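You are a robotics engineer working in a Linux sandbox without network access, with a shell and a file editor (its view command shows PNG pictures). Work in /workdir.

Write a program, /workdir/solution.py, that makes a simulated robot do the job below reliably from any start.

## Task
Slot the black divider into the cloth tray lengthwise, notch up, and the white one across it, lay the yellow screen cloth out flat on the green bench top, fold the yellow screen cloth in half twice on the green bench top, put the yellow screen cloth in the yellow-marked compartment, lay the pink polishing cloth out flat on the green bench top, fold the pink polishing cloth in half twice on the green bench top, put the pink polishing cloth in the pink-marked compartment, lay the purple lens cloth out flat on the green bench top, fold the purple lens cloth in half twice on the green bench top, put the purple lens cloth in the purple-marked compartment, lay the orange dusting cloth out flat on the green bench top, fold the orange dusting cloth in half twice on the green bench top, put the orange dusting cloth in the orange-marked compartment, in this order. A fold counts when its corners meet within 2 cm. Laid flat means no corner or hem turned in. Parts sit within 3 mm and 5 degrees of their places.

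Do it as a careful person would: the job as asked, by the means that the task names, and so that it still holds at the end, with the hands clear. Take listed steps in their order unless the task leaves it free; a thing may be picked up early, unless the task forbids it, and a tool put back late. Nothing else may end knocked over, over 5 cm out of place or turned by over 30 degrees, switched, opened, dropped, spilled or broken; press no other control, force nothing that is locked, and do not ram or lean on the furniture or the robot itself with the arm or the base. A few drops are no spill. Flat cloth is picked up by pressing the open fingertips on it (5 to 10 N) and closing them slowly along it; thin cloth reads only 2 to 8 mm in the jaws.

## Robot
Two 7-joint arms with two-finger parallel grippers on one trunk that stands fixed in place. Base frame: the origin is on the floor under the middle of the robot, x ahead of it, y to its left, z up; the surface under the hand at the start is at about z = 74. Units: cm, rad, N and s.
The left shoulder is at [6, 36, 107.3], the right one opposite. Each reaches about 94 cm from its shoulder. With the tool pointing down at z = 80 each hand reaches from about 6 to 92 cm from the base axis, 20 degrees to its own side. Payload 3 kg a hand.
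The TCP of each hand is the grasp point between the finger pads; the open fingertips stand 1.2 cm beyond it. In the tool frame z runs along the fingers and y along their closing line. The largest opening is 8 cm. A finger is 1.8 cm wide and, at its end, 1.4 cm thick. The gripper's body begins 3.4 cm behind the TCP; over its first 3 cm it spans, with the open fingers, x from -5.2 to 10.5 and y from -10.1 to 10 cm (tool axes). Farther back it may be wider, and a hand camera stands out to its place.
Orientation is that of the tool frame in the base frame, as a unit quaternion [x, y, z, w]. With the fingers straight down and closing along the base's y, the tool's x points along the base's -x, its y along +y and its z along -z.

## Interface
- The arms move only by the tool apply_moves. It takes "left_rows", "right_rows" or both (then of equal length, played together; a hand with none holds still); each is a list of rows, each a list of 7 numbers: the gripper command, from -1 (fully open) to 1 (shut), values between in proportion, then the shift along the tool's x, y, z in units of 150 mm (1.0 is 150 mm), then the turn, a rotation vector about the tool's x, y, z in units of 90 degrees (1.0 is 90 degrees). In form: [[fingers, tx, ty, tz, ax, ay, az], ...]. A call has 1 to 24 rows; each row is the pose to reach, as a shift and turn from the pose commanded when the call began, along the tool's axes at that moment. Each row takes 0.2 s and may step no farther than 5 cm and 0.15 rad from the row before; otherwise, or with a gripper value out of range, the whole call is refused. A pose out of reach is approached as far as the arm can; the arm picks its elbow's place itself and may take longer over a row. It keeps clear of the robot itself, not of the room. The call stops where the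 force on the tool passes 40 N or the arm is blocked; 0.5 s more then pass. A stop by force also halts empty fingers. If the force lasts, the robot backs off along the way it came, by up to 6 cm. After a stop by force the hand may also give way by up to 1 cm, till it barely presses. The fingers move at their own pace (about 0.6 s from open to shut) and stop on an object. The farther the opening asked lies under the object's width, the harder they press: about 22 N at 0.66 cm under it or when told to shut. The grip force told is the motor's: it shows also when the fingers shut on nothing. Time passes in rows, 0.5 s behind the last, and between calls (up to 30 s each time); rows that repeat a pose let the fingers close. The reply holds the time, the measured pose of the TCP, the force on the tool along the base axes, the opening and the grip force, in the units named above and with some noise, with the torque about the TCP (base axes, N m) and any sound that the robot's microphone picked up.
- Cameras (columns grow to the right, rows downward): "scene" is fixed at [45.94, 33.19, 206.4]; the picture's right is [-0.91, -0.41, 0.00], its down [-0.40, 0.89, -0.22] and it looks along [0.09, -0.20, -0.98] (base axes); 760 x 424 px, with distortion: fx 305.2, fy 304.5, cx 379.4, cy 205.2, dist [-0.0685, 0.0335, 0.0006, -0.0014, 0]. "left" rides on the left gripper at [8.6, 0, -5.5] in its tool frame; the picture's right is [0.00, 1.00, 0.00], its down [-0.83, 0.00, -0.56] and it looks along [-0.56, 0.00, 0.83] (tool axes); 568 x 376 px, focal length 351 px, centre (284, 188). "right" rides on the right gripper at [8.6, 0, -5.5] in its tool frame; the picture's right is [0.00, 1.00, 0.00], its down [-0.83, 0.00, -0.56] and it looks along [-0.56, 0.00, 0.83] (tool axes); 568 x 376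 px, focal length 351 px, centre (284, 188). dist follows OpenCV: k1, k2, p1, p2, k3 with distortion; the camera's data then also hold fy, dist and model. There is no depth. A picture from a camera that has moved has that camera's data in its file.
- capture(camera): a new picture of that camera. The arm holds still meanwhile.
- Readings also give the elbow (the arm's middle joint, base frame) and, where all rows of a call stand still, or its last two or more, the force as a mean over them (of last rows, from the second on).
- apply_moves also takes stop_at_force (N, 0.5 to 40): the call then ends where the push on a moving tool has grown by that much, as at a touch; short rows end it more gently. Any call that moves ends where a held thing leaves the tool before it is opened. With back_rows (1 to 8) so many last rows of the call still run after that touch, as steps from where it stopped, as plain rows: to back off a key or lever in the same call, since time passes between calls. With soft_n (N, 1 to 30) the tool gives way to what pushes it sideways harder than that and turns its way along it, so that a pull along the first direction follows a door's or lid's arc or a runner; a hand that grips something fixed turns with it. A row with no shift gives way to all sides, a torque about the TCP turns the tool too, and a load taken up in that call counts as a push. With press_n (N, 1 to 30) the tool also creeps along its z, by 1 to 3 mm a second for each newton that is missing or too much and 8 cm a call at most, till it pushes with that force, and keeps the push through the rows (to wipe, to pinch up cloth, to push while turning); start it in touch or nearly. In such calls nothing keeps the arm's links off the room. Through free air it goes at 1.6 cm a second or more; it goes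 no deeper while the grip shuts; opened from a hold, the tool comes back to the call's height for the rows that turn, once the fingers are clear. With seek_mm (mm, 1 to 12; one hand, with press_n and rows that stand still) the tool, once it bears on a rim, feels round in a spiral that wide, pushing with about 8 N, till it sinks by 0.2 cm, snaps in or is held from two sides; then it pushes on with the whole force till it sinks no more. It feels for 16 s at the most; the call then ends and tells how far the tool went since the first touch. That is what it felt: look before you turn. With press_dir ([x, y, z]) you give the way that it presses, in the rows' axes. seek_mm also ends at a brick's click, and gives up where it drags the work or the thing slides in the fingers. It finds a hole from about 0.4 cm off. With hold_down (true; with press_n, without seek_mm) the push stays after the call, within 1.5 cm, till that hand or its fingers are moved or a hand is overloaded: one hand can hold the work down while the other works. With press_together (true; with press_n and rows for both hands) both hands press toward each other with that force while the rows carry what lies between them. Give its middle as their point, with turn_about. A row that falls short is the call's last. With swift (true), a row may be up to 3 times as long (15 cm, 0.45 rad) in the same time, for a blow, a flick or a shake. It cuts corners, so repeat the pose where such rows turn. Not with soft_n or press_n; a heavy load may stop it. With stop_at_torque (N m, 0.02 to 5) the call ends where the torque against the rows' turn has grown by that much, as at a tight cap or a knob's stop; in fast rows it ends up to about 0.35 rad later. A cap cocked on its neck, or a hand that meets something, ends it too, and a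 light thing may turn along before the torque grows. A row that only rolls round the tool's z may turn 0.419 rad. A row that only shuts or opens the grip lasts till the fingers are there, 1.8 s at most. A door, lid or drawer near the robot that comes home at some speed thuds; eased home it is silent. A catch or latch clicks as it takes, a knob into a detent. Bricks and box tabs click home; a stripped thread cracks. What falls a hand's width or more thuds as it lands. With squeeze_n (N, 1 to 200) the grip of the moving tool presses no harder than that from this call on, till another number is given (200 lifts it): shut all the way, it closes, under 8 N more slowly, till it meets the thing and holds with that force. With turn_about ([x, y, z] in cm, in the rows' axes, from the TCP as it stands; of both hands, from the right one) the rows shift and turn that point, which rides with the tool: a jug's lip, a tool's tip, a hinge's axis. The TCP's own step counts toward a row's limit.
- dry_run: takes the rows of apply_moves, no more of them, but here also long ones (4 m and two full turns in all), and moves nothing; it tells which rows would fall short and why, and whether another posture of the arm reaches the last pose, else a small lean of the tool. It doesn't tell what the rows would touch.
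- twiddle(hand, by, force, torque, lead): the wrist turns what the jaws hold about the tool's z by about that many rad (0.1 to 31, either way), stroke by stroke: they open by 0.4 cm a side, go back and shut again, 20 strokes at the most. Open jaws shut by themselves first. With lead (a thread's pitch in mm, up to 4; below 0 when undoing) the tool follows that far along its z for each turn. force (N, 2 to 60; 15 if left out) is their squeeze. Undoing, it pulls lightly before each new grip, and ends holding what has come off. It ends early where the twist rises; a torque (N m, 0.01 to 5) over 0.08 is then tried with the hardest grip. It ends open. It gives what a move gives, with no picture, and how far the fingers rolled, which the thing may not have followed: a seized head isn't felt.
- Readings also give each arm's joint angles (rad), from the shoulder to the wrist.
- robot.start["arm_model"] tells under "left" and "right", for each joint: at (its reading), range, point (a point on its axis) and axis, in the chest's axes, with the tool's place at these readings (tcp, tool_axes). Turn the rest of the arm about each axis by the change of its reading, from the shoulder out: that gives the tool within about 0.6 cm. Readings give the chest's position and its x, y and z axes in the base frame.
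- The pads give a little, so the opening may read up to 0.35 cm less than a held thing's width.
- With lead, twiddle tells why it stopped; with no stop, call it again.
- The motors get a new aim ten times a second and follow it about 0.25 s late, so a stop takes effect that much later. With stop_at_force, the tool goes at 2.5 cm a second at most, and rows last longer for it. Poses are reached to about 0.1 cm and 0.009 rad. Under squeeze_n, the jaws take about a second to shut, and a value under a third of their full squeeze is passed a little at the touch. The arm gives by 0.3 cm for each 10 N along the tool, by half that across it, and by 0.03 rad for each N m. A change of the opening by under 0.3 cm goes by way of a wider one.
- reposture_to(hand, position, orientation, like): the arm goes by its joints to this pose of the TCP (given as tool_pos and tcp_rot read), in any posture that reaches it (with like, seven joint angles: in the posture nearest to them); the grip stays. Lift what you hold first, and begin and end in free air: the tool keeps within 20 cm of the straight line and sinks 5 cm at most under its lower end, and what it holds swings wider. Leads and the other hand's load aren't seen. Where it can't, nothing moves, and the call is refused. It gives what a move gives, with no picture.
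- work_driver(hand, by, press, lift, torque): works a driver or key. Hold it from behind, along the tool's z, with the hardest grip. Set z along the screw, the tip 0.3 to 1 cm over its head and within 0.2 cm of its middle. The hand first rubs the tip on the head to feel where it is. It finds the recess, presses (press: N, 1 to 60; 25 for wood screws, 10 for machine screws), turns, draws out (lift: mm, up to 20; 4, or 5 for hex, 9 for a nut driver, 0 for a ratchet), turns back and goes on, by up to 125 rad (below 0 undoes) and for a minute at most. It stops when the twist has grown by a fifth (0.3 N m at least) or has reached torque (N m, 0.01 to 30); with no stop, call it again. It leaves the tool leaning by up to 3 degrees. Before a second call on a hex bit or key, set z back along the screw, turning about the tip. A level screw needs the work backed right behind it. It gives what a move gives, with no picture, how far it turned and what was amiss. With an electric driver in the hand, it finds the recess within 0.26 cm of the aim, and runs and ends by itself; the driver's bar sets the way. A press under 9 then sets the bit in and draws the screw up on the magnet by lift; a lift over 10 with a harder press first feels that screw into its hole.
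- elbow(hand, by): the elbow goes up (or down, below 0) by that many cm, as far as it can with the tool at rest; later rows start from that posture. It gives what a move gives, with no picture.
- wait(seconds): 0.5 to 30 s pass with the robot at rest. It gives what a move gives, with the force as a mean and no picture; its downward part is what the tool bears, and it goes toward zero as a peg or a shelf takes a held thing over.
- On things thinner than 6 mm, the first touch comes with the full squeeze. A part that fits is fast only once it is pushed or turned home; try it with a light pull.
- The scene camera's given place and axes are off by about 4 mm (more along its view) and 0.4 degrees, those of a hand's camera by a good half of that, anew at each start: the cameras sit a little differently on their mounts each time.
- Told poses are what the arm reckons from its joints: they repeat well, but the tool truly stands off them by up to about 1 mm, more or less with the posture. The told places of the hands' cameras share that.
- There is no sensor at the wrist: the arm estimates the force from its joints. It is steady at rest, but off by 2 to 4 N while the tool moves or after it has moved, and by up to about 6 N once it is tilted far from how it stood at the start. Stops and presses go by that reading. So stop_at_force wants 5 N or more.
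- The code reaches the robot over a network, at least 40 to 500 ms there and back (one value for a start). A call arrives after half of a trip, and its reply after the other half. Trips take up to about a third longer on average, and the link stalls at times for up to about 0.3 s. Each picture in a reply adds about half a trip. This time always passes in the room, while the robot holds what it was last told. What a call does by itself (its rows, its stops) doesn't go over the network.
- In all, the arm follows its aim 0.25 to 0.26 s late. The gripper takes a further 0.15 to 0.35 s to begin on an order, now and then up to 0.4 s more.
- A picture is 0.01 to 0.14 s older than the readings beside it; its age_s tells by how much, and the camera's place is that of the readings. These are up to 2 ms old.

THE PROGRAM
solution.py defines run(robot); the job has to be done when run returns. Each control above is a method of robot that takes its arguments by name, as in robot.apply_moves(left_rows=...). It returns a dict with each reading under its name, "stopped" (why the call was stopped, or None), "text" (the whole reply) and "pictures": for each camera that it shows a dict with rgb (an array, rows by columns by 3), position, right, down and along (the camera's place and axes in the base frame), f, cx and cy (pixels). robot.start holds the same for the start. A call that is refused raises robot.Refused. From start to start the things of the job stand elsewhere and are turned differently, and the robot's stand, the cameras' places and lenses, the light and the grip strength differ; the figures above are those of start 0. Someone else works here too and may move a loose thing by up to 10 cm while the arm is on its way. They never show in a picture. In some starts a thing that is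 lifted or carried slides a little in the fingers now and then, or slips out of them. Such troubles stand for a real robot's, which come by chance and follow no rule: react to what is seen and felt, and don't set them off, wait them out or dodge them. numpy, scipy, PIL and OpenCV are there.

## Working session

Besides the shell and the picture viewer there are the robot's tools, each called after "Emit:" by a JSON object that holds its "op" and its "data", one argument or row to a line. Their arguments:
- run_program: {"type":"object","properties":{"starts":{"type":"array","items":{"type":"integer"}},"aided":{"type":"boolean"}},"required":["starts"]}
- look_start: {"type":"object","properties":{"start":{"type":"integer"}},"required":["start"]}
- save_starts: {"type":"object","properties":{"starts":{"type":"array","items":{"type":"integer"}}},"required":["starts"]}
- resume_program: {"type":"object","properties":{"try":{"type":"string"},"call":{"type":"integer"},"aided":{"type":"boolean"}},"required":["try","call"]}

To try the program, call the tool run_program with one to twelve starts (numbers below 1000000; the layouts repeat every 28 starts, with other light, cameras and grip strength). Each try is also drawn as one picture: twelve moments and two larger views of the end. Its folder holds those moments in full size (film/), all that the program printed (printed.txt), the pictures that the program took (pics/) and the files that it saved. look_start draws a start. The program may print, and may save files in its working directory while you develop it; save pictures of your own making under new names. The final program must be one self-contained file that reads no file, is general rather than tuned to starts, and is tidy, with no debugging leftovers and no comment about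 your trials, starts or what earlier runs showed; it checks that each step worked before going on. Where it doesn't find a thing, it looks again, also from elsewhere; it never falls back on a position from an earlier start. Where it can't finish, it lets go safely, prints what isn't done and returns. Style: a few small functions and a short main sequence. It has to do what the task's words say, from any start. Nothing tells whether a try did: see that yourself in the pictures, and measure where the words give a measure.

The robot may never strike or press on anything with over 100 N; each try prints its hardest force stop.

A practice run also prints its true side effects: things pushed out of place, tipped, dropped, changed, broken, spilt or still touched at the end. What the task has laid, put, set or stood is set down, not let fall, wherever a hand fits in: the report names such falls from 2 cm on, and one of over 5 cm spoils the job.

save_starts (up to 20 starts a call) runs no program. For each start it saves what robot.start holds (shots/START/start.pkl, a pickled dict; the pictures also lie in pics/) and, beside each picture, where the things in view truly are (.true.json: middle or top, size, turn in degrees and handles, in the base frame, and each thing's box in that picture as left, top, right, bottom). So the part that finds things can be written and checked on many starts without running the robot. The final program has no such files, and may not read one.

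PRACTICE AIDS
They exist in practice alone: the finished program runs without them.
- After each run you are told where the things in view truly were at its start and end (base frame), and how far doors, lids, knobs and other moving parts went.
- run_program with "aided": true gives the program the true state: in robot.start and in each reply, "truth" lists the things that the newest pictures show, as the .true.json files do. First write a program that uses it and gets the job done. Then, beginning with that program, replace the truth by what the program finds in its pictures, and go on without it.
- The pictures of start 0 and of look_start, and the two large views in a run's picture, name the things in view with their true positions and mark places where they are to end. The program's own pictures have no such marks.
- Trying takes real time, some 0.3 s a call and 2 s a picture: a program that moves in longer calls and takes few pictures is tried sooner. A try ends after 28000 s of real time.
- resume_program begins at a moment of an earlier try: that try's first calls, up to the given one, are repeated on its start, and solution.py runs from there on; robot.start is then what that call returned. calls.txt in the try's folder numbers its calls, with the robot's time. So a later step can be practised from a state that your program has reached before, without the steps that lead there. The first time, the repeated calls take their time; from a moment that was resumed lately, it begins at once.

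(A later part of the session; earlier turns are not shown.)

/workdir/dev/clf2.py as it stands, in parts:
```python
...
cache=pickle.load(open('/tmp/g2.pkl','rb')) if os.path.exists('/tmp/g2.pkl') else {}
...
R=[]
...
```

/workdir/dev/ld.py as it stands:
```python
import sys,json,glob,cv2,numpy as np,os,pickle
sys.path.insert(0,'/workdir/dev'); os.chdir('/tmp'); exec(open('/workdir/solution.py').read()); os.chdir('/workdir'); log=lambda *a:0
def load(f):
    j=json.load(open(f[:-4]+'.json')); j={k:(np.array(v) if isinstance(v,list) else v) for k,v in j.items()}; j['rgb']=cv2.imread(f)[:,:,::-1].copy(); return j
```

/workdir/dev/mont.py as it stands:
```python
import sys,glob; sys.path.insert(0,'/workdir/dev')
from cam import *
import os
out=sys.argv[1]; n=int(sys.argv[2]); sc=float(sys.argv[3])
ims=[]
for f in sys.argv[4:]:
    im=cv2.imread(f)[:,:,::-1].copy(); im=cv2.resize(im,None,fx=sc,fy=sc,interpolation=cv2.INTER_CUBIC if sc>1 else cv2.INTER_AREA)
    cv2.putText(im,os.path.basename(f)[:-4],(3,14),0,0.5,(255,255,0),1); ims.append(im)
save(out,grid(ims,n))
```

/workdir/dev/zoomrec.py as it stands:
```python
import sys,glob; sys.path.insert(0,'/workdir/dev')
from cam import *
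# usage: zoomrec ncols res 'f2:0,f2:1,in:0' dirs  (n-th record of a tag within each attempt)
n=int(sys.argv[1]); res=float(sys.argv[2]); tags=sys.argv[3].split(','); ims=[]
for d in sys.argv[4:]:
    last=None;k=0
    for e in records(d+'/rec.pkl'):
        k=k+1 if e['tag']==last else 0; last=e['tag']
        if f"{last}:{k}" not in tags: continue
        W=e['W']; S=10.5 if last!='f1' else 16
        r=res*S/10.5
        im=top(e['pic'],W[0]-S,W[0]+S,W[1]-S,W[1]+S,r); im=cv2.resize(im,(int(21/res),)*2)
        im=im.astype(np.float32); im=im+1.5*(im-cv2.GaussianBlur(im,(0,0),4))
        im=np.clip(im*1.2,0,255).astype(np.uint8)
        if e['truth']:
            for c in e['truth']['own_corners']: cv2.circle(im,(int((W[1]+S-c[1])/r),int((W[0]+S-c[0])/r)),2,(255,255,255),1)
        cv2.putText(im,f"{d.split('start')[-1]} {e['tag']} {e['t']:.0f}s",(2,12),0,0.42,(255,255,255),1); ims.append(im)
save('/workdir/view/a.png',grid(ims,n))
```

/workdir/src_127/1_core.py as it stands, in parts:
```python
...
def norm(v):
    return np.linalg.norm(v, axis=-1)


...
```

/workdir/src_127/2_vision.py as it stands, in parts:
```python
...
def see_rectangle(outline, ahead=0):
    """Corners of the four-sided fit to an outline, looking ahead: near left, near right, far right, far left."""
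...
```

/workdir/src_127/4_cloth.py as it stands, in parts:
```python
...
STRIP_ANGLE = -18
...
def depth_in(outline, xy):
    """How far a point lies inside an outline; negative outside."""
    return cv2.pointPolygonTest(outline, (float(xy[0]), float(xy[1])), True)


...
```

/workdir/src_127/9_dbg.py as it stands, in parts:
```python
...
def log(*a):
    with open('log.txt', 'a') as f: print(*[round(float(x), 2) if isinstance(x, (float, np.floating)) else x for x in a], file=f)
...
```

View /workdir/runs/127_start206/film.png

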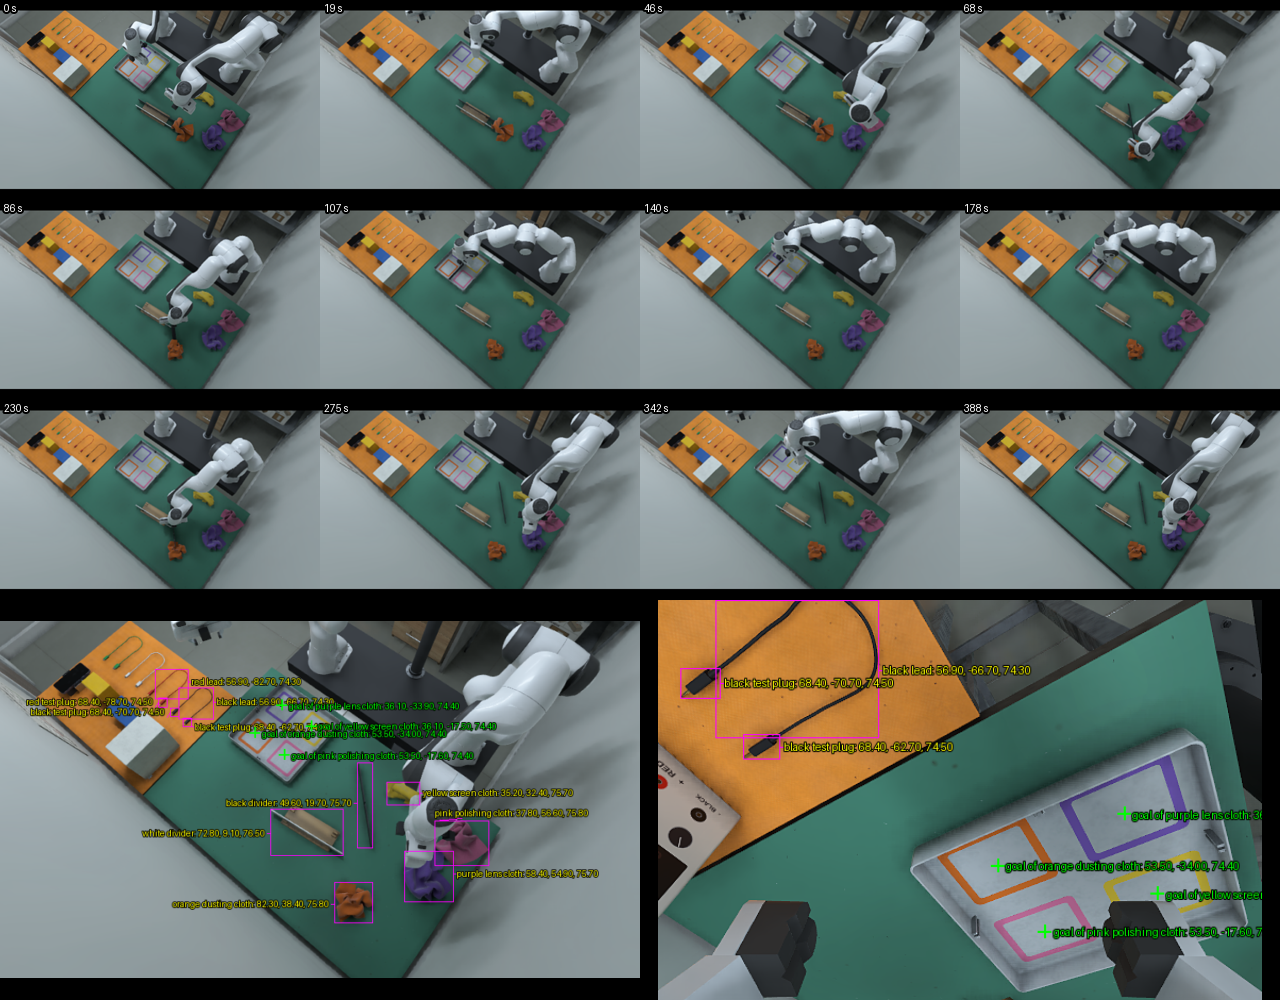

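```bash
cd /workdir && grep -E "^(8[0-9]|9[0-9]|10[0-9])\." runs/127_start206/trace.txt | cut -c1-230; grep -E "bars" runs/127_start206/log.txt | head -8 | cut -c1-200
```

```text
80.7 l [ 52.78  11.74 111.83 -11.84  -6.46   0.02   7.99] F[ 1.4 -0.4  0.8] q[ 0.41 -0.03  0.06  1.96  0.03  1.32  0.25] r [ 44.01 -59.99 106.06  60.1   -0.     0.     7.99] F[-0.9  0.3 -0.7] q[-0.44 -0.28 -0.12  2.41 -0.04  1.02 
82.7 l [ 59.64  28.84  99.67 -45.9   -0.17  -0.19   7.99] F[ 0.7 -1.1  1.3] q[ 0.24  0.07 -0.1   2.19  0.01  0.89 -0.68] {} 
86.4 l [67.07 23.28 80.47 44.52 -0.04 -0.11  2.99] F[ 1.1 -1.  -0.5] q[ 0.44  0.64 -0.24  1.92  0.25  0.61  0.82] {} 
88.5 l [66.94 23.32 76.95 44.41  0.02 -0.26  2.99] F[ 2.  -0.9  0.7] q[ 0.42  0.71 -0.21  1.9   0.27  0.56  0.81] {'stop_at_force': 8} 
89.9 l [66.99 23.34 77.23 44.05  0.11  0.57  0.75] F[0.  1.  5.6] q[ 0.43  0.71 -0.22  1.89  0.25  0.57  0.81] {} 
91.4 l [66.76 23.28 83.74 44.56 -0.02 -0.36  0.31] F[-0.2 -0.9 -1.6] q[ 0.45  0.56 -0.25  1.94  0.23  0.66  0.84] {} 
95.6 l [ 42.98 -25.97  81.61   0.23  -0.    -0.23   0.31] F[ 2.1 -0.4 -1.4] q[ 1.02  0.85  0.02  1.45 -0.02  0.83  1.04] {} 
101.1 l [ 42.77 -25.97  79.86   0.23  -0.23  -0.11   0.31] F[ 1.3 -2.8 -1.2] q[ 1.02  0.89  0.02  1.44 -0.02  0.81  1.05] {'stop_at_force': 8} 
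106.2 l [ 42.97 -25.96  78.58   0.11   0.11   0.34   0.31] F[ 2.6 -0.9  1. ] q[ 1.02  0.92  0.02  1.43 -0.02  0.81  1.05] {'stop_at_force': 8} stopped in row 22 (left hand): the force on the tool changed by as much as was asked; t
107.1 l [ 42.97 -25.95  78.58   0.11   0.11   0.23   0.31] F[ 1.7 -2.3  0.9] q[ 1.02  0.91  0.02  1.43 -0.02  0.81  1.05] {} 
   bars black [(array([67.82,  8.01]), 96.63655185699463, 32.125583678994936)]
   bars black [(array([67.74,  8.12]), 96.82048749923706, 32.65864826991964)]
   bars white [(array([73.07,  9.27]), 96.94719171524048, 32.28175329802567)]
   bars white [(array([72.99,  9.13]), 97.19651460647583, 32.066165223409556)]
   bars black [(array([66.55, 21.84]), 44.54166793823242, 28.005216833535453)]
   bars black [(array([67.3 , 23.68]), 44.3438606262207, 28.577580124334567)]
   bars black [(array([54.58, 24.76]), 46.13129425048828, 13.131830490560748)]
   bars black []
```

```bash
cd /workdir && cat > dev/bite.py <<'EOF'
import glob,re,sys,numpy as np
np.set_printoptions(precision=2,suppress=True,linewidth=200,sign=' ')
rows=[]
for d in sorted(sum([glob.glob(f'runs/{a}_*') for a in sys.argv[1:]],[])):
    L=open(d+'/log.txt').read().split('\n'); R={}; g=None; n=0
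    for l in L:
        if l.startswith('   skew'): R={}; n=0
        if l.startswith('   scoop'): n+=1
        if l.startswith('   grips'): g=re.findall(r'([0-9.]+) ([0-9.]+) \[([^\]]*)\]',l)
        if 'end moved' in l: em=eval(l.split('moved')[1])
        if 'beyond' in l: by=float(l.split()[1])
        m=re.match(r'   rel ([a-z ]+) (\[\[.*\]\]) ([0-9.]+)',l)
        if m:
            R[m[1]]=(np.array(eval(m[2])),float(m[3]),g)
            if m[1]=='scooped': b0=by
            if m[1]=='folded' and 'land' in R and R['folded'][1]<6:
                a,f=R['land'][0],R['folded'][0]; s=R['strip'][0]; bk=R['back'][0]; o=R['opened'][0]
                rows.append((d[5:8]+d[-3:],[n,float(R['scooped'][2][0][0]),float(R['land'][2][1][0]),float(R['land'][2][1][1]),float(R['land'][2][0][0]),em[0],b0,s[1,0]-s[0,0],*(bk[2:,0]-s[2:,0]),*(o[:2,0]-a[1,0]),*(f[:2,0]-a[1,0]),R['folded'][1]]))
print('n wScoop wLand F wLeft moved beyond far  ibmove obmove | open o,i | fold o,i gap')
for k,r in sorted(rows,key=lambda r:r[1][2]): print(k,np.array(r))
X=np.array([r for _,r in rows]); print(np.corrcoef(X.T)[-3:-1]); print(X.mean(0),X.std(0))
EOF
python3 dev/bite.py 125 126 127; ls runs/127_start205/x_*; python3 dev/mont.py view/a.png 4 1 runs/127_start205/x_*{scoop,land,open}.png runs/127_start212/x_*{scoop,land,open}.png
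```

```text
n wScoop wLand F wLeft moved beyond far  ibmove obmove | open o,i | fold o,i gap
127210 [ 1.    0.19  0.19 34.4   0.22  0.4  -1.31  0.3   0.1   0.    1.3  -1.1  -0.5  -1.7   2.9 ]
126199 [ 1.    0.22  0.22 40.8   0.22  0.2  -0.23 -0.3   0.    0.   -1.6  -3.8  -3.   -4.    1.8 ]
126199 [ 1.    0.22  0.22 42.    0.22  0.3  -0.16  0.    0.1   0.   -1.8  -2.8  -3.1  -3.6   1.3 ]
127213 [ 1.    0.22  0.22 43.9   0.19  0.7  -0.23  0.3   0.3   0.1  -1.5  -3.5  -3.4  -4.5   2.1 ]
127219 [ 1.    0.22  0.22 40.8   0.18  0.5  -0.58  0.3   0.1   0.   -1.8  -2.2  -3.4  -3.1   1.2 ]
126193 [ 1.    0.23  0.23 30.4   0.25  0.6  -0.25  0.1   0.    0.   -1.3  -2.9  -2.3  -3.7   1.5 ]
126192 [ 1.    0.24  0.24 32.2   0.26  0.6  -0.08  2.2   0.1   0.2  -0.1  -3.6  -1.9  -3.7   2.7 ]
126200 [ 1.    0.24  0.24 29.6   0.24  0.5  -0.29  0.5   0.4   0.3  -1.9  -1.9  -2.8  -2.5   1.7 ]
127212 [ 1.    0.24  0.24 26.6   0.2   0.7  -0.26  0.2   0.1   0.   -2.   -2.2  -3.   -2.9   1.2 ]
127212 [ 1.    0.24  0.24 26.2   0.2   0.5  -0.29  0.6   0.    0.   -3.9  -4.1  -3.7  -4.5   2.  ]
126194 [ 1.    0.25  0.25 33.3   0.34  0.5  -0.44 -1.1   0.2   0.   -1.4  -3.7  -2.6  -3.9   2.2 ]
126196 [ 1.    0.25  0.25 15.4   0.17 -0.1  -0.02 -0.5   0.    0.   -1.1  -1.6  -1.4  -1.9   3.1 ]
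126196 [ 1.    0.27  0.25 21.1   0.27  0.7   0.    2.    0.4   0.5   0.2  -3.2  -1.7  -3.6   3.3 ]
127205 [ 1.    0.25  0.25 23.3   0.25  0.6  -0.15  0.4   0.1   0.   -1.3  -3.9  -3.3  -4.4   1.9 ]
127209 [ 1.    0.25  0.25 40.2   0.27  1.4  -0.2   1.7   1.4   1.5  -2.2  -3.3  -3.8  -4.1   2.5 ]
127210 [ 1.    0.25  0.25 35.2   0.19  0.5  -0.41  0.1   0.    0.   -1.6  -2.9  -3.   -3.2   0.9 ]
126192 [ 1.    0.26  0.26 25.6   0.22  0.6  -0.1   0.2   0.2   0.1  -1.6  -2.9  -2.7  -2.8   1.3 ]
126197 [ 1.    0.26  0.26 27.2   0.29  0.8  -0.4  -0.2   0.6   0.4  -1.   -2.8  -2.3  -3.    3.8 ]
127208 [ 1.    0.26  0.26 20.9   0.22  0.4  -0.29 -0.1   0.1   0.   -1.4  -3.4  -2.5  -4.    1.8 ]
127208 [ 1.    0.26  0.26 20.    0.26 -0.1  -0.36 -0.2   0.    0.   -1.1  -3.5  -2.3  -3.5   1.6 ]
127208 [ 1.    0.26  0.26 20.7   0.26  0.6  -0.28  0.2   0.4   0.3  -1.8  -3.1  -4.2  -4.5   2.5 ]
127217 [ 2.    0.22  0.26 25.5   0.22  0.3  -0.14  0.9   0.    0.   -2.1  -2.2  -3.5  -3.3   1.4 ]
127223 [ 1.    0.26  0.26 26.8   0.29  1.   -0.82 -0.1   1.5   0.7  -2.6  -2.8  -4.5  -4.4   3.6 ]
126191 [ 1.    0.27  0.27 28.6   0.27  1.3  -0.15 -0.5   0.    0.   -1.7  -1.8  -2.6  -2.3   1.2 ]
127205 [ 2.    0.28  0.28 11.3   0.21  0.9  -0.18  0.7   0.    0.   -2.4  -3.6  -3.5  -4.2   2.4 ]
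127223 [ 1.    0.26  0.29 35.    0.23  0.3  -0.18  0.3   0.1   0.   -1.5  -1.7  -2.6  -2.5   1.4 ]
126197 [ 1.    0.31  0.31  3.2   0.26  1.1  -0.53  0.6   0.4   0.3  -0.7  -3.   -2.5  -3.5   1.3 ]
125t32 [ 1.    0.26  0.34 28.    0.23  0.   -0.35 -0.4   0.    0.   -1.7  -2.3  -1.9  -2.5   0.9 ]
127209 [ 1.    0.23  0.34 40.3   0.21  0.3  -0.28  0.2   0.1   0.2  -1.1  -2.4  -2.4  -2.7   1.2 ]
[[-0.24 -0.11  0.   -0.09 -0.04 -0.38 -0.15 -0.04 -0.42 -0.29  0.8   0.41  1.    0.69  0.08]
 [-0.12 -0.15  0.14  0.04 -0.24 -0.3  -0.18 -0.22 -0.3  -0.25  0.42  0.88  0.69  1.   -0.19]]
[ 1.07  0.25  0.26 28.57  0.24  0.56 -0.31  0.29  0.23  0.16 -1.47 -2.83 -2.77 -3.4   1.96] [ 0.25  0.02  0.03  9.42  0.04  0.35  0.25  0.7   0.37  0.31  0.9   0.76  0.83  0.79  0.8 ]
runs/127_start205/x_01rmiss.png
runs/127_start205/x_02rscoop.png
runs/127_start205/x_03raim.png
runs/127_start205/x_04rland.png
runs/127_start205/x_05ropen.png
runs/127_start205/x_06rscoop.png
runs/127_start205/x_07raim.png
runs/127_start205/x_08rland.png
runs/127_start205/x_09ropen.png
runs/127_start205/x_10rtips.png
runs/127_start205/x_11rtips.png
runs/127_start205/x_12rtips.png
runs/127_start205/x_13rdrape.png
runs/127_start205/x_14rdrape.png
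```

View /workdir/view/a.png

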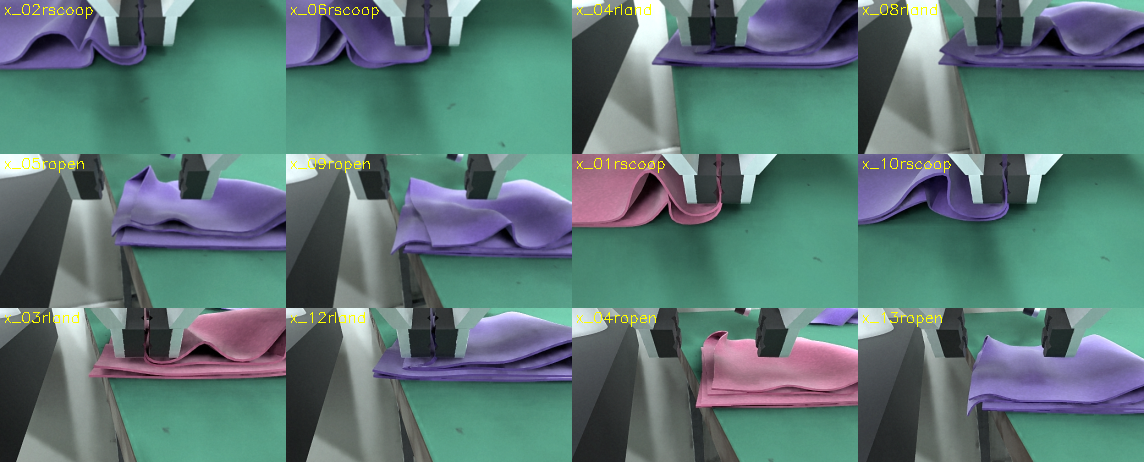

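```bash
cd /workdir && python3 dev/zoomrec.py 5 0.07 in:0 runs/127_start{205,208,209,210,212,217,219,223} && cp view/a.png view/b.png; python3 dev/zoomrec.py 5 0.07 f1:0 runs/127_start{207,211}; cat dev/clf2.py; grep -E "hang |aim turn|grips" runs/127_start211/log.txt | sed -n 4,40p | cut -c1-130 | tr '\n' ' ' | sed 's/ hang/\nhang/g; s/  */ /g'; echo;  grep -E "hang |aim turn|grips" runs/127_start213/log.txt | tail -30 | cut -c1-130 | tr '\n' ' ' | sed 's/ hang/\nhang/g; s/  */ /g'
```

```text
exec(open('dev/ld.py').read())
import glob,pickle,os,sys
cache=pickle.load(open('/tmp/g2.pkl','rb')) if os.path.exists('/tmp/g2.pkl') else {}
for d in sorted(glob.glob('runs/*')):
    if d in cache or int(d[5:8])<105 or not os.path.exists(d+'/rec.pkl'): continue
    f=open(d+'/rec.pkl','rb'); out=[]
    while True:
        try: r=pickle.load(f)
        except Exception: break
        if not isinstance(r,dict) or not r.get('truth') or r['tag']=='lay': continue
        p=dict(r['pic'],rgb=cv2.imdecode(r['pic']['rgb'],1)); z={'in':74.8}.get(r['tag'],74.3)
        o=see_cloth(p,r['col'],z)
        if o is not None: out.append(dict(tag=r['tag'],t=r['t'],col=r['col'],o=o,c=np.array(r['truth']['own_corners']),ru=see_rumples(p,o,z)))
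    cache[d]=out
pickle.dump(cache,open('/tmp/g2.pkl','wb'))
R=[]
for d,out in cache.items():
    if int(d[5:8])<int(sys.argv[1]): continue
    n=0
    for i,a in enumerate(out):
        n=n+1 if i and out[i-1]['tag']==a['tag'] else 0
        A=cv2.contourArea(a['o'])
        if (a['tag'],n) in(('f2',1),('in',0)) and A<230:
            c=a['c']; g=norm(c[:,None]-c).max()
            box=see_rectangle(a['o']); k=np.argmin(norm(box-np.median(c[:,:2],0))); box=np.roll(box,-k,0); o=a['o']; L=[]
            for j in (1,3):
                u=unit(box[j]-box[0]); v=turned(u,90)*np.sign(turned(u,90)@(box[4-j]-box[0])); q=(o-box[0]); L.append(np.ptp((q@u)[q@v<4]))
            blunt=max(-depth_in(o,x) for x in box); rag=max(abs(depth_in(np.float32(box),x)) for x in o)
            R.append((a['tag'],g,'%.1f | ru %.2f A%d L %.1f %.1f e %.2f | b %.2f r %.2f tip %.2f | %s %s %d'%(g,a['ru'],A,*L,np.hypot(*np.maximum(np.array(L)-12.3,0)),blunt,rag,-depth_in(o,box[0]),d[5:],a['col'][:3],a['t'])))
for r in sorted(R):
    if r[0] in sys.argv[2:]: print(r[0],r[2])
 grips 0.24 42.6 [-1.9 -2.7 8. ] 
hang left t 267.3 low -21.2 margin 0.4 aim turn 32 corner [1.7 0.4 0.7] drops [ 8.4 13.4 16.1 21.5] grips 0.2 43.1 [ 1.6 -0. 0.8] grips 0.2 43.4 [1.6 0. 0.7] 
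hang right t 295.8 low -25.4 margin 0.3 aim turn -52 corner [-1.4 -0. 0. ] drops [ 0.8 16.1 22.5 22.6] grips 0.24 12.9 [-1.3 0.2 2.1] grips 0.24 11.3 [0.8 0.8 6.9] 
hang left t 331.7 low -26.3 margin 0.34 aim turn 2 corner [ 1.1 -0.5 -0.6] drops [ 9.5 10. 25.9 26.5] grips 0.24 14.3 [0.6 0. 1.9] grips 0.24 14.4 [ 0.5 -0. 1.9] 
hang right t 363.8 low -24.2 margin 0.3 aim turn -2 corner [-2.1 -4.4 5.7] drops [ 1.2 1.9 20. 21.2] grips 0.32 14.3 [-2.5 -1.2 7.3] grips 0.32 14.1 [ 2.3 -2.1 5.4] 
hang left t 397.7 low -22.7 margin 0.3 aim turn 2 corner [ 1.9 0.3 -0.6] drops [ 7.3 9.6 21.1 23.1] grips 0.24 10.1 [ 1.3 0. -0.6] grips 0.24 10.5 [ 1.3 0. -0.6] 
hang right t 430.3 low -25.1 margin 0.36 aim turn 48 corner [ 1.3 -5.3 -1.4] drops [-0.5 7. 19.6 24.9] grips 0.28 9.3 [ 0.6 -1.2 3.1] grips 0.28 9.3 [ 0.5 -0.7 3.5] 
hang left t 462.9 low -27.8 margin 0.51 aim turn 102 corner [ 1.8 -0.6 0.8] drops [ 3.4 18.3 18.7 28.3] grips 0.32 13.7 [1.6 0. 0.3] grips 0.32 13.7 [ 1.6 -0. 0.4] grips 0.24 43.0 [ 3.6 -4.1 3.6] 
hang left t 536.0 low -24.5 margin 0.31 aim turn -28 corner [ 1.7 -0.3 1.4] drops [ 3.5 12.7 18.4 24.9] grips 0.28 11.8 [1.8 0.1 0.2] grips 0.28 12.2 [ 1.8 -0. 0.2] 
hang right t 573.6 low -29.3 margin 0.72 aim turn -5 corner [5.6 0.6 4.6] drops [ 0.5 19.2 19.8 30.3] grips 0.2 12.1 [5.3 0.9 6.2] 
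 grips 0.19 44.5 [-9.9 1.8 5. ] 0.22 43.9 [ 0.4 -0.1 0.7] grips 0.29 44.1 [ 7.4 -2.5 4.4] 
hang left t 710.1 low -14.0 margin 0.3 aim turn 62 corner [1.5 0.4 0.4] drops [ 4.3 5. 12.4 14.1] grips 0.32 12.8 [-0.9 0.1 0. ] grips 0.32 13.7 [-0.9 0.1 0.1] 
hang right t 748.4 low -22.1 margin 0.4 aim turn -2 corner [-1.5 -2.2 7.7] drops [ 0.2 0.8 18.8 19.9] grips 0.29 44.0 [-1.9 -1.1 8.7] grips 0.29 44.1 [2.7 0.7 6.2] 
hang left t 780.1 low -21.8 margin 0.3 aim turn 2 corner [ 1.3 -0.5 0.4] drops [ 8.1 8.3 21.7 21.7] grips 0.32 13.0 [ 1. -0. 0.4] grips 0.29 12.9 [1. 0. 0.5] 
hang right t 817.6 low -23.3 margin 0.36 aim turn -2 corner [-1.8 -0.7 7.9] drops [ 0.5 1.8 20.7 20.8] grips 0.29 13.5 [-1.9 -0.3 8.6] grips 0.29 13.8 [3.5 0.2 5. ] 
hang left t 853.6 low -22.1 margin 0.3 aim turn 2 corner [ 1.3 0.5 -0.1] drops [ 7.8 9.8 22. 22.2] grips 0.26 17.2 [1.3 0. 0.5] grips 0.26 17.6 [1.3 0. 0.6] 
hang right t 891.2 low -22.7 margin 0.3 aim turn -12 corner [-2.1 0.3 8.4] drops [ 0.7 1.1 19.9 20. ] grips 0.29 10.4 [-2.1 1. 8.6] grips 0.29 10.6 [ 4.5 -0.8 3.8] 
hang left t 932.0 low -23.6 margin 0.3 aim turn 62 corner [ 1.5 -0.1 0.3] drops [ 8.2 12.8 22.4 23.7] grips 0.22 44.2 [-0.4 0.1 0.1] grips 0.22 43.9 [-0.4 -0. 0.1] 
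```

View /workdir/view/b.png

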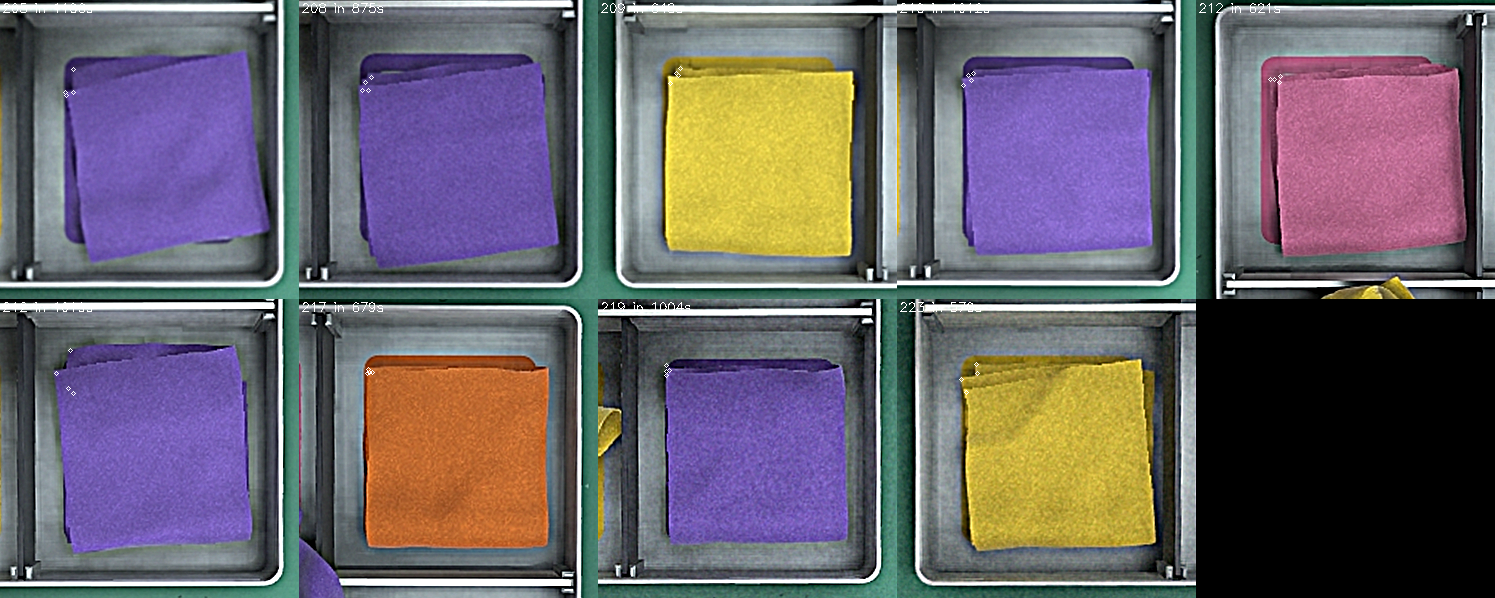

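View /workdir/view/a.png

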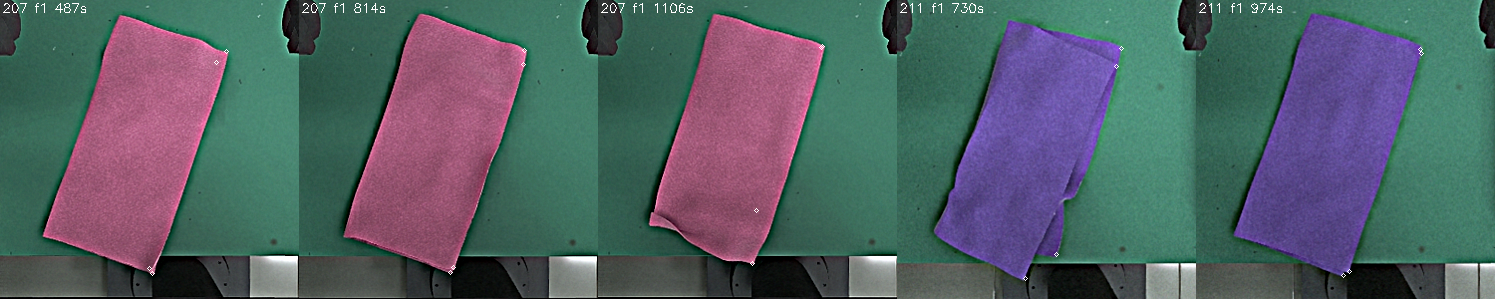

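```bash
cd /workdir && grep -A12 "rel strip" runs/127_start207/log.txt | grep -E "scoop|grips|beyond|back" | cut -c1-140; python3 dev/mont.py view/a.png 4 1 runs/127_start207/x_*{scoop,aim}.png runs/127_start210/x_*{scoop,aim}.png runs/127_start212/x_*aim.png runs/127_start223/x_*aim.png
cat > dev/clf3.py <<'EOF'
import sys; sys.argv=['','105']
exec(open('dev/clf2.py').read())
log=lambda *a:0; R=[]
for d,out in cache.items():
    if int(d[5:8])<112: continue
    n=0; f1=None
    for i,a in enumerate(out):
        n=n+1 if i and out[i-1]['tag']==a['tag'] else 0
        if a['tag']=='f1': f1=a
        A=cv2.contourArea(a['o'])
        if (a['tag'],n)==('f2',1) and A<230 and f1:
            G=lambda c:norm(c[:,None]-c).max()
            tray=[G(b['c']) for b in out[i:i+3] if b['tag']=='in']
            o=a['o']; box=see_rectangle(o,STRIP_ANGLE); rag=max(abs(depth_in(np.float32(box),x)) for x in o)
            bl=[-depth_in(o,x) for x in box]
            R.append((A/cv2.contourArea(f1['o']),'gap %.1f tray %s | ru %.2f tip %.2f b %.2f r %.2f %s'%(G(a['c']),'%.1f'%tray[0] if tray else ' - ',a['ru'],bl[1],max(bl),rag,d[5:])))
for r in sorted(R): print('%.3f'%r[0],r[1])
EOF
python3 dev/clf3.py
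```

```text
   scoop 501.5 {'right': (74.1, 0.17)}
   grips 0.17 29.8 [-0.2  0.1  1. ]
   beyond -1.44 -1.44
   rel scooped [[-4.6, 1.2, 1.5], [-2.7, 1.7, 0.1], [-24.7, 0.6, 1.6], [-25.1, 0.1, 0.0]] 22.5
   rel back [[-1.8, 1.3, 1.9], [-2.6, 0.9, 0.1], [-24.7, 0.6, 1.6], [-25.1, 0.1, 0.0]] 23.5
   grips 0.2 13.3 [-9.6 -1.   0.5] 0.17 30.0 [-0.2  0.1  1.1]
   grips 0.2 12.2 [-9.5  1.6  4.9] 0.17 30.2 [-0.2 -0.   1. ]
   scoop 827.9 {'right': (74.09, 0.2)}
   grips 0.2 29.7 [ 0.7 -0.  -0.4]
   beyond -0.48 -0.48
   rel scooped [[-4.5, 0.2, 2.9], [-4.4, 0.1, 1.2], [-24.2, -0.3, 0.4], [-25.2, 0.1, 0.0]] 20.9
   rel back [[-1.8, 0.0, 2.8], [-3.0, 0.0, 0.6], [-23.2, -1.3, 0.3], [-25.1, 0.2, 0.0]] 23.5
   grips 0.26 12.2 [-10.7  -2.1   2. ] 0.2 30.0 [ 0.7  0.1 -0.3]
   grips 0.26 12.7 [-3.2  9.1 -1.4] 0.2 30.2 [ 0.7 -0.  -0.4]
0.486 gap 4.4 tray 4.5 | ru 0.21 tip 0.10 b 1.10 r 0.69 121_start173
0.492 gap 1.3 tray 16.3 | ru 0.10 tip 0.28 b 0.97 r 0.73 117_start32
0.497 gap 3.4 tray 4.6 | ru 0.38 tip 0.67 b 0.67 r 0.47 121_start177
0.501 gap 1.2 tray 1.3 | ru 0.13 tip -0.05 b 0.32 r 0.37 127_start219
0.503 gap 2.7 tray 3.0 | ru 0.19 tip 0.12 b 0.54 r 0.39 124_start182
0.504 gap 3.3 tray 4.3 | ru 0.46 tip 0.69 b 0.69 r 0.53 124_start180
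0.504 gap 2.3 tray 3.0 | ru 0.09 tip 0.45 b 1.08 r 0.71 121_start170
0.506 gap 1.3 tray 1.7 | ru 0.16 tip 0.48 b 0.48 r 0.38 126_start192
0.507 gap 0.8 tray  -  | ru 0.30 tip 0.52 b 0.75 r 0.60 127_start211
0.507 gap 14.0 tray  -  | ru 1.06 tip 1.56 b 1.56 r 1.14 127_start207
0.508 gap 1.4 tray 0.5 | ru 0.10 tip 0.50 b 0.50 r 0.34 127_start217
0.508 gap 0.9 tray 1.2 | ru 0.08 tip 0.24 b 0.24 r 0.28 127_start210
0.508 gap 2.0 tray  -  | ru 0.16 tip 0.73 b 0.73 r 0.65 121_start171
0.510 gap 1.3 tray  -  | ru 0.39 tip 0.07 b 0.46 r 0.36 127_start219
0.511 gap 1.2 tray 0.7 | ru 0.10 tip 0.26 b 0.26 r 0.26 127_start212
0.514 gap 1.7 tray 1.8 | ru 0.17 tip 0.39 b 0.41 r 0.34 121_start168
0.515 gap 1.7 tray 1.2 | ru 0.09 tip 0.72 b 0.72 r 0.55 126_start200
0.515 gap 1.2 tray 1.6 | ru 0.12 tip 0.28 b 0.28 r 0.29 126_start191
0.515 gap 3.4 tray 4.5 | ru 1.03 tip 1.31 b 1.31 r 0.90 120_start159
0.516 gap 1.4 tray  -  | ru 0.28 tip 0.32 b 0.47 r 0.31 126_start194
0.516 gap 1.3 tray 2.7 | ru 0.12 tip 0.22 b 0.54 r 0.34 124_start187
0.517 gap 0.9 tray 1.3 | ru 0.09 tip 0.23 b 0.35 r 0.30 125_start32
0.517 gap 2.3 tray 3.2 | ru 0.12 tip 0.63 b 1.15 r 0.86 121_start175
0.517 gap 1.9 tray 2.0 | ru 0.10 tip 0.88 b 0.88 r 0.63 127_start205
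0.517 gap 1.3 tray 2.9 | ru 0.20 tip 0.59 b 0.59 r 0.42 124_start185
0.517 gap 14.9 tray 19.6 | ru 0.75 tip 0.22 b 0.84 r 0.61 124_start186
0.518 gap 3.8 tray 13.1 | ru 0.10 tip 0.00 b 0.33 r 0.25 126_start197
0.518 gap 1.3 tray 11.8 | ru 0.13 tip 0.44 b 0.44 r 0.33 126_start197
0.518 gap 1.2 tray 1.6 | ru 0.08 tip 0.36 b 0.37 r 0.26 127_start209
0.520 gap 4.1 tray 3.7 | ru 0.16 tip 0.97 b 1.05 r 0.80 120_start157
0.520 gap 16.7 tray  -  | ru 0.59 tip 0.44 b 0.83 r 0.69 127_start207
0.520 gap 2.9 tray  -  | ru 0.32 tip 0.27 b 0.69 r 0.52 126_start204
0.521 gap 1.3 tray 1.9 | ru 0.10 tip 0.44 b 0.44 r 0.30 126_start199
0.521 gap 1.7 tray 2.8 | ru 0.09 tip 0.61 b 0.61 r 0.49 118_start32
0.522 gap 2.7 tray  -  | ru 0.09 tip 0.96 b 0.96 r 0.75 126_start192
0.522 gap 2.8 tray 3.5 | ru 0.18 tip 1.08 b 1.08 r 0.84 120_start158
0.522 gap 1.0 tray 1.5 | ru 0.10 tip 0.57 b 0.57 r 0.40 124_start190
0.522 gap 2.9 tray  -  | ru 0.12 tip 1.23 b 1.23 r 0.92 127_start210
0.523 gap 1.4 tray 2.1 | ru 0.13 tip 0.51 b 0.61 r 0.48 127_start223
0.523 gap 3.1 tray 4.5 | ru 0.14 tip 1.25 b 1.25 r 0.99 120_start156
0.525 gap 2.1 tray  -  | ru 0.14 tip 1.09 b 1.09 r 0.85 127_start213
0.525 gap 2.4 tray  -  | ru 0.33 tip 0.93 b 0.93 r 0.67 124_start189
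0.525 gap 2.5 tray  -  | ru 0.16 tip 1.51 b 1.51 r 1.06 127_start208
0.526 gap 2.0 tray 3.0 | ru 0.12 tip 0.84 b 0.84 r 0.58 127_start212
0.527 gap 1.8 tray 2.6 | ru 0.09 tip 0.66 b 0.66 r 0.52 126_start199
0.528 gap 3.0 tray 3.0 | ru 0.30 tip 1.38 b 1.38 r 1.03 120_start160
0.528 gap 1.6 tray 1.2 | ru 0.11 tip 0.45 b 0.45 r 0.33 127_start208
0.529 gap 1.5 tray 1.9 | ru 0.11 tip 0.66 b 0.66 r 0.56 126_start193
0.531 gap 2.4 tray  -  | ru 0.10 tip 1.36 b 1.36 r 0.97 127_start205
0.532 gap 2.9 tray 2.7 | ru 0.10 tip 1.19 b 1.19 r 0.97 122_start32
0.532 gap 3.1 tray 14.8 | ru 0.23 tip 0.62 b 0.63 r 0.47 126_start196
0.534 gap 1.8 tray  -  | ru 0.12 tip 0.44 b 0.57 r 0.47 127_start208
0.534 gap 2.2 tray 2.5 | ru 0.17 tip 0.56 b 0.87 r 0.61 126_start194
0.535 gap 1.9 tray 3.2 | ru 0.14 tip 0.77 b 0.86 r 0.69 121_start179
0.540 gap 3.3 tray 3.4 | ru 0.10 tip 0.75 b 0.75 r 0.62 126_start196
0.540 gap 2.9 tray 2.7 | ru 0.09 tip 0.59 b 0.59 r 0.47 123_start32
0.541 gap 2.0 tray 2.7 | ru 0.14 tip 0.65 b 1.44 r 1.21 121_start169
0.545 gap 2.5 tray  -  | ru 0.10 tip 1.28 b 1.28 r 0.92 127_start209
0.546 gap 3.8 tray 4.3 | ru 0.12 tip 1.06 b 1.06 r 1.05 124_start184
0.558 gap 3.6 tray  -  | ru 0.13 tip 0.88 b 0.88 r 0.74 127_start223
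0.562 gap 3.4 tray  -  | ru 1.01 tip 1.75 b 1.75 r 1.04 114_start32
0.568 gap 4.7 tray  -  | ru 0.11 tip 1.46 b 1.46 r 1.46 121_start174
0.576 gap 3.1 tray 3.2 | ru 0.12 tip 1.12 b 1.12 r 0.87 120_start167
```

View /workdir/view/a.png

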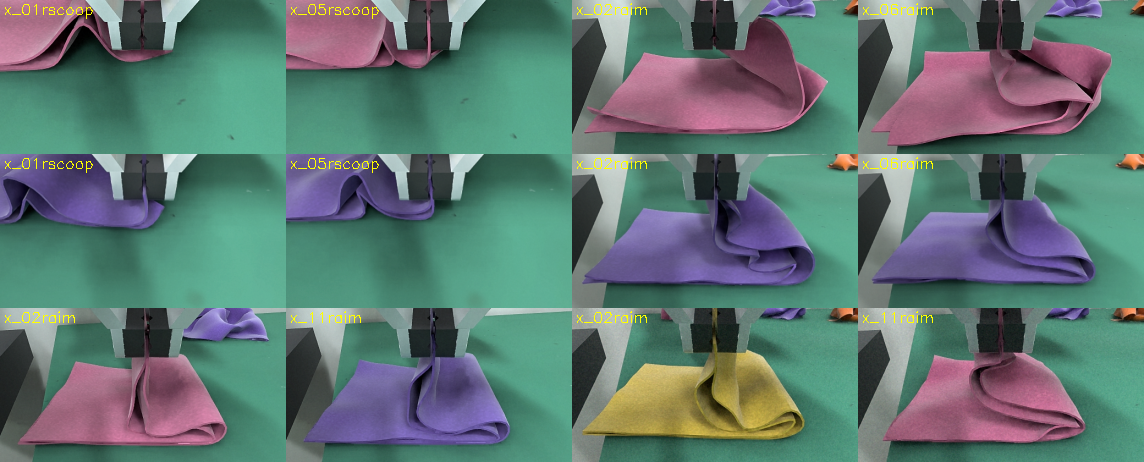

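```bash
cd /workdir && grep -E "^(84[7-9]|85[0-9]|86[0-3])\." runs/127_start212/trace.txt | sed -E 's/ +/ /g; s/F\[[^]]*\]//g' | cut -c1-210; for d in runs/127*; do echo -n "${d#*start}: "; grep -E '!!|doubled|end moved|skew|stowed|hang |hanging|overhang' $d/log.txt | sed -E 's/.*doubled.*/D/; s/.*end moved.*/E/; s/.*skew.*/S/; s/.*stowed.*/T/; s/.*overhang.*/O/; s/.*hanging.*/L/; s/.* hang .*/h/; s/ *!! ([0-9]+).*arm (would meet|is stret).*by ([0-9.]+) cm.*/\1:\2\3/; s/would meet/m/; s/is stret/s/' | tr '\n' ' '; echo; done; grep -h -A2 "survey.* f2" runs/127*/log.txt | grep -A0 shape; grep -h -A3 "survey.* f2" runs/127*/log.txt | grep -B1 shape | grep -v "^--" | paste - - | sed -E 's/.*\]\] //'
```

```text
847.7 l [ 24.43 -1.2 89.2 -17.85 3.15 -0.09 0.22]  q[ 0.84 -0.06 0.28 2.7 -0.05 0.46 0.85] r [ 41.31 -6.62 89.19 161.76 22.52 0.23 0.24]  q[ 0.49 0.16 0.12 2.35 0.37 0.91 -2.49] {} 
850.0 l [ 27.47 8.34 83.26 -17.84 3.05 -0.22 0.22]  q[ 0.72 0. 0.17 2.9 -0.14 0.19 0.72] r [ 44.4 2.79 83.19 162.21 21.46 -0.02 0.24]  q[ 0.59 0.47 0.13 2.07 0.35 0.83 -2.39] {} 
851.7 l [ 28.43 11.27 80.57 -18.26 -11.17 0.07 0.22]  q[0.65 0.1 0.17 2.81 0.19 0.41 0.32] r [ 45.51 6.22 80.15 161.81 22.29 0.07 0.24]  q[ 0.43 0.63 0.33 1.94 0.19 0.81 -2.25] {} 
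852.5 l [ 28.47 11.37 80.47 -18.16 -11.65 0.12 0.22]  q[0.65 0.11 0.17 2.8 0.19 0.42 0.32] r [ 45.45 6.12 80.27 161.84 22.2 -0.07 0.24]  q[ 0.43 0.63 0.33 1.95 0.19 0.8 -2.26] {} 
853.4 l [ 28.48 11.36 80.47 -18.16 -11.65 0.12 0.22]  q[0.65 0.11 0.17 2.8 0.19 0.42 0.32] r [ 45.47 6.22 80.26 162.28 21.69 0.11 0.24]  q[ 0.43 0.63 0.33 1.95 0.18 0.8 -2.25] {} 
855.4 l [ 29.1 13.29 78.8 -18.08 -12.4 -0.23 0.22]  q[ 0.09 0.2 0.6 2.81 -0.08 0.37 0.45] r [ 46.2 8.34 78.28 162.3 21.56 0.09 0.24]  q[ 0.46 0.71 0.32 1.85 0.16 0.8 -2.23] {} 
856.6 l [ 30.25 16.92 76.22 -18.2 -13.01 -0.11 0.22]  q[ 0.1 0.28 0.44 2.82 -0.23 0.3 0.45] r [ 47.13 11.45 76.25 161.84 22.2 -0.07 0.22]  q[ 0.5 0.83 0.31 1.72 0.15 0.82 -2.19] {} 
858.2 l [ 30.27 16.92 76.23 -18.14 -12.86 0.39 1.02]  q[ 0.12 0.28 0.43 2.82 -0.24 0.3 0.47] r [ 47.22 11.41 76.19 161.83 22.31 -0.05 1.04]  q[ 0.5 0.83 0.31 1.71 0.15 0.83 -2.19] {} 
861.5 l [ 31.46 20.75 77.46 -17.86 -12.86 -0.28 3.98]  q[-0.31 0.25 0.69 2.85 -0.41 0.35 0.47] r [ 48.44 15.23 77.49 162.08 21.83 -0.06 4.04]  q[ 0.55 0.89 0.31 1.55 0.12 0.91 -2.14] {} 
863.0 l [ 35.06 15.34 84.17 -17.69 -13.15 0.16 3.98]  q[-0.42 0.06 1.01 2.72 0.01 0.61 0.27] r [ 55.8 8.71 84.26 162.08 21.83 -0.06 4.04]  q[ 0.44 0.79 0.28 1.5 0.13 1.09 -2.25] {} 
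205: h h L L S D 457:m0.6 458:m0.3 459:m1.5 461:m0.9 462:m1.4 464:m2.7 465:m1.0 E h h h h L L S D 931:m0.4 932:m1.6 E O T 
206: 
207: h h h L L S D E h h L L S D E h L L S D 
208: h h L L S D 407:m0.4 E h h L L S D 717:m0.6 718:m0.5 719:m0.3 721:m1.5 722:m1.8 723:m2.4 E O T h h L L S D 1087:m0.5 1088:m1.5 E 
209: h h L h h L L S D 496:m0.9 E O T h h L L L S D 939:m0.5 940:m1.6 E    !! 989.3 0.5 0.7 [] 
210: h h h L L S D 507:m0.5 508:m1.5 E h h L L S D 847:m0.4 E O T 
211: h h h h h h h h h L L S D 712:m0.6 713:m0.3 714:m1.4 h h L L S D 959:m0.4 960:m1.5 E    !! 1014.7 0.5 0.7 []    !! 1016.5 0.7 0.9 [] 
212: 16:m2.5 18:m3.5 18:m3.5 19:m3.4 20:m3.5 h h h L L S D 463:m1.6 E O T h h L L S D 851:m0.6 852:m0.4 853:m0.4 855:m0.6 E O T 
213: 292:s2.1 295:s2.5 296:s2.2 h h L L S D 543:m1.4 545:m1.5 E h h h h h h h 
217: 15:m0.7 16:m2.7 17:m2.6 17:m2.7 18:m2.5 241:s0.4 243:s1.3 244:s2.0 271:s2.8 272:s2.9 273:s3.3 h h L L S D 490:m1.7 E O T 
219:    !! 225.2 0.6 [] h h h h L L S D 509:m1.7    !! 587.5 0.6 0.1 [] E h h L L S D 857:m0.6 E O T 
223: h h h L L S D E O T h h L L S D 788:m1.2 789:m0.9 790:m1.7 E h h L h h L 
2.4	  shape [13.76 13.25 12.14 12.59] blunt 1.36 ragged 0.97
1.9	  shape [12.86 13.81 11.99 12.12] blunt 0.88 ragged 0.63
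1.8	  shape [12.7  14.38 12.68 12.8 ] blunt 0.57 ragged 0.47
1.6	  shape [12.69 13.96 12.8  12.57] blunt 0.45 ragged 0.33
2.5	  shape [13.9  13.3  12.55 12.7 ] blunt 1.51 ragged 1.06
1.2	  shape [12.94 12.67 12.72 12.97] blunt 0.37 ragged 0.26
2.5	  shape [13.57 13.23 12.74 13.22] blunt 1.28 ragged 0.92
2.9	  shape [13.55 13.17 12.12 12.14] blunt 1.23 ragged 0.92
0.9	  shape [12.4  12.84 12.49 12.21] blunt 0.24 ragged 0.28
1.2	  shape [13.26 12.79 12.57 12.22] blunt 0.26 ragged 0.26
2.0	  shape [12.81 13.31 12.44 12.97] blunt 0.84 ragged 0.58
2.1	  shape [13.64 14.1  12.04 12.5 ] blunt 1.09 ragged 0.85
1.4	  shape [12.84 12.62 12.19 12.63] blunt 0.50 ragged 0.34
1.2	  shape [12.25 11.93 12.21 12.45] blunt 0.32 ragged 0.37
1.4	  shape [13.18 12.73 12.7  12.87] blunt 0.61 ragged 0.48
3.6	  shape [12.35 13.55 12.77 14.49] blunt 0.88 ragged 0.74
```

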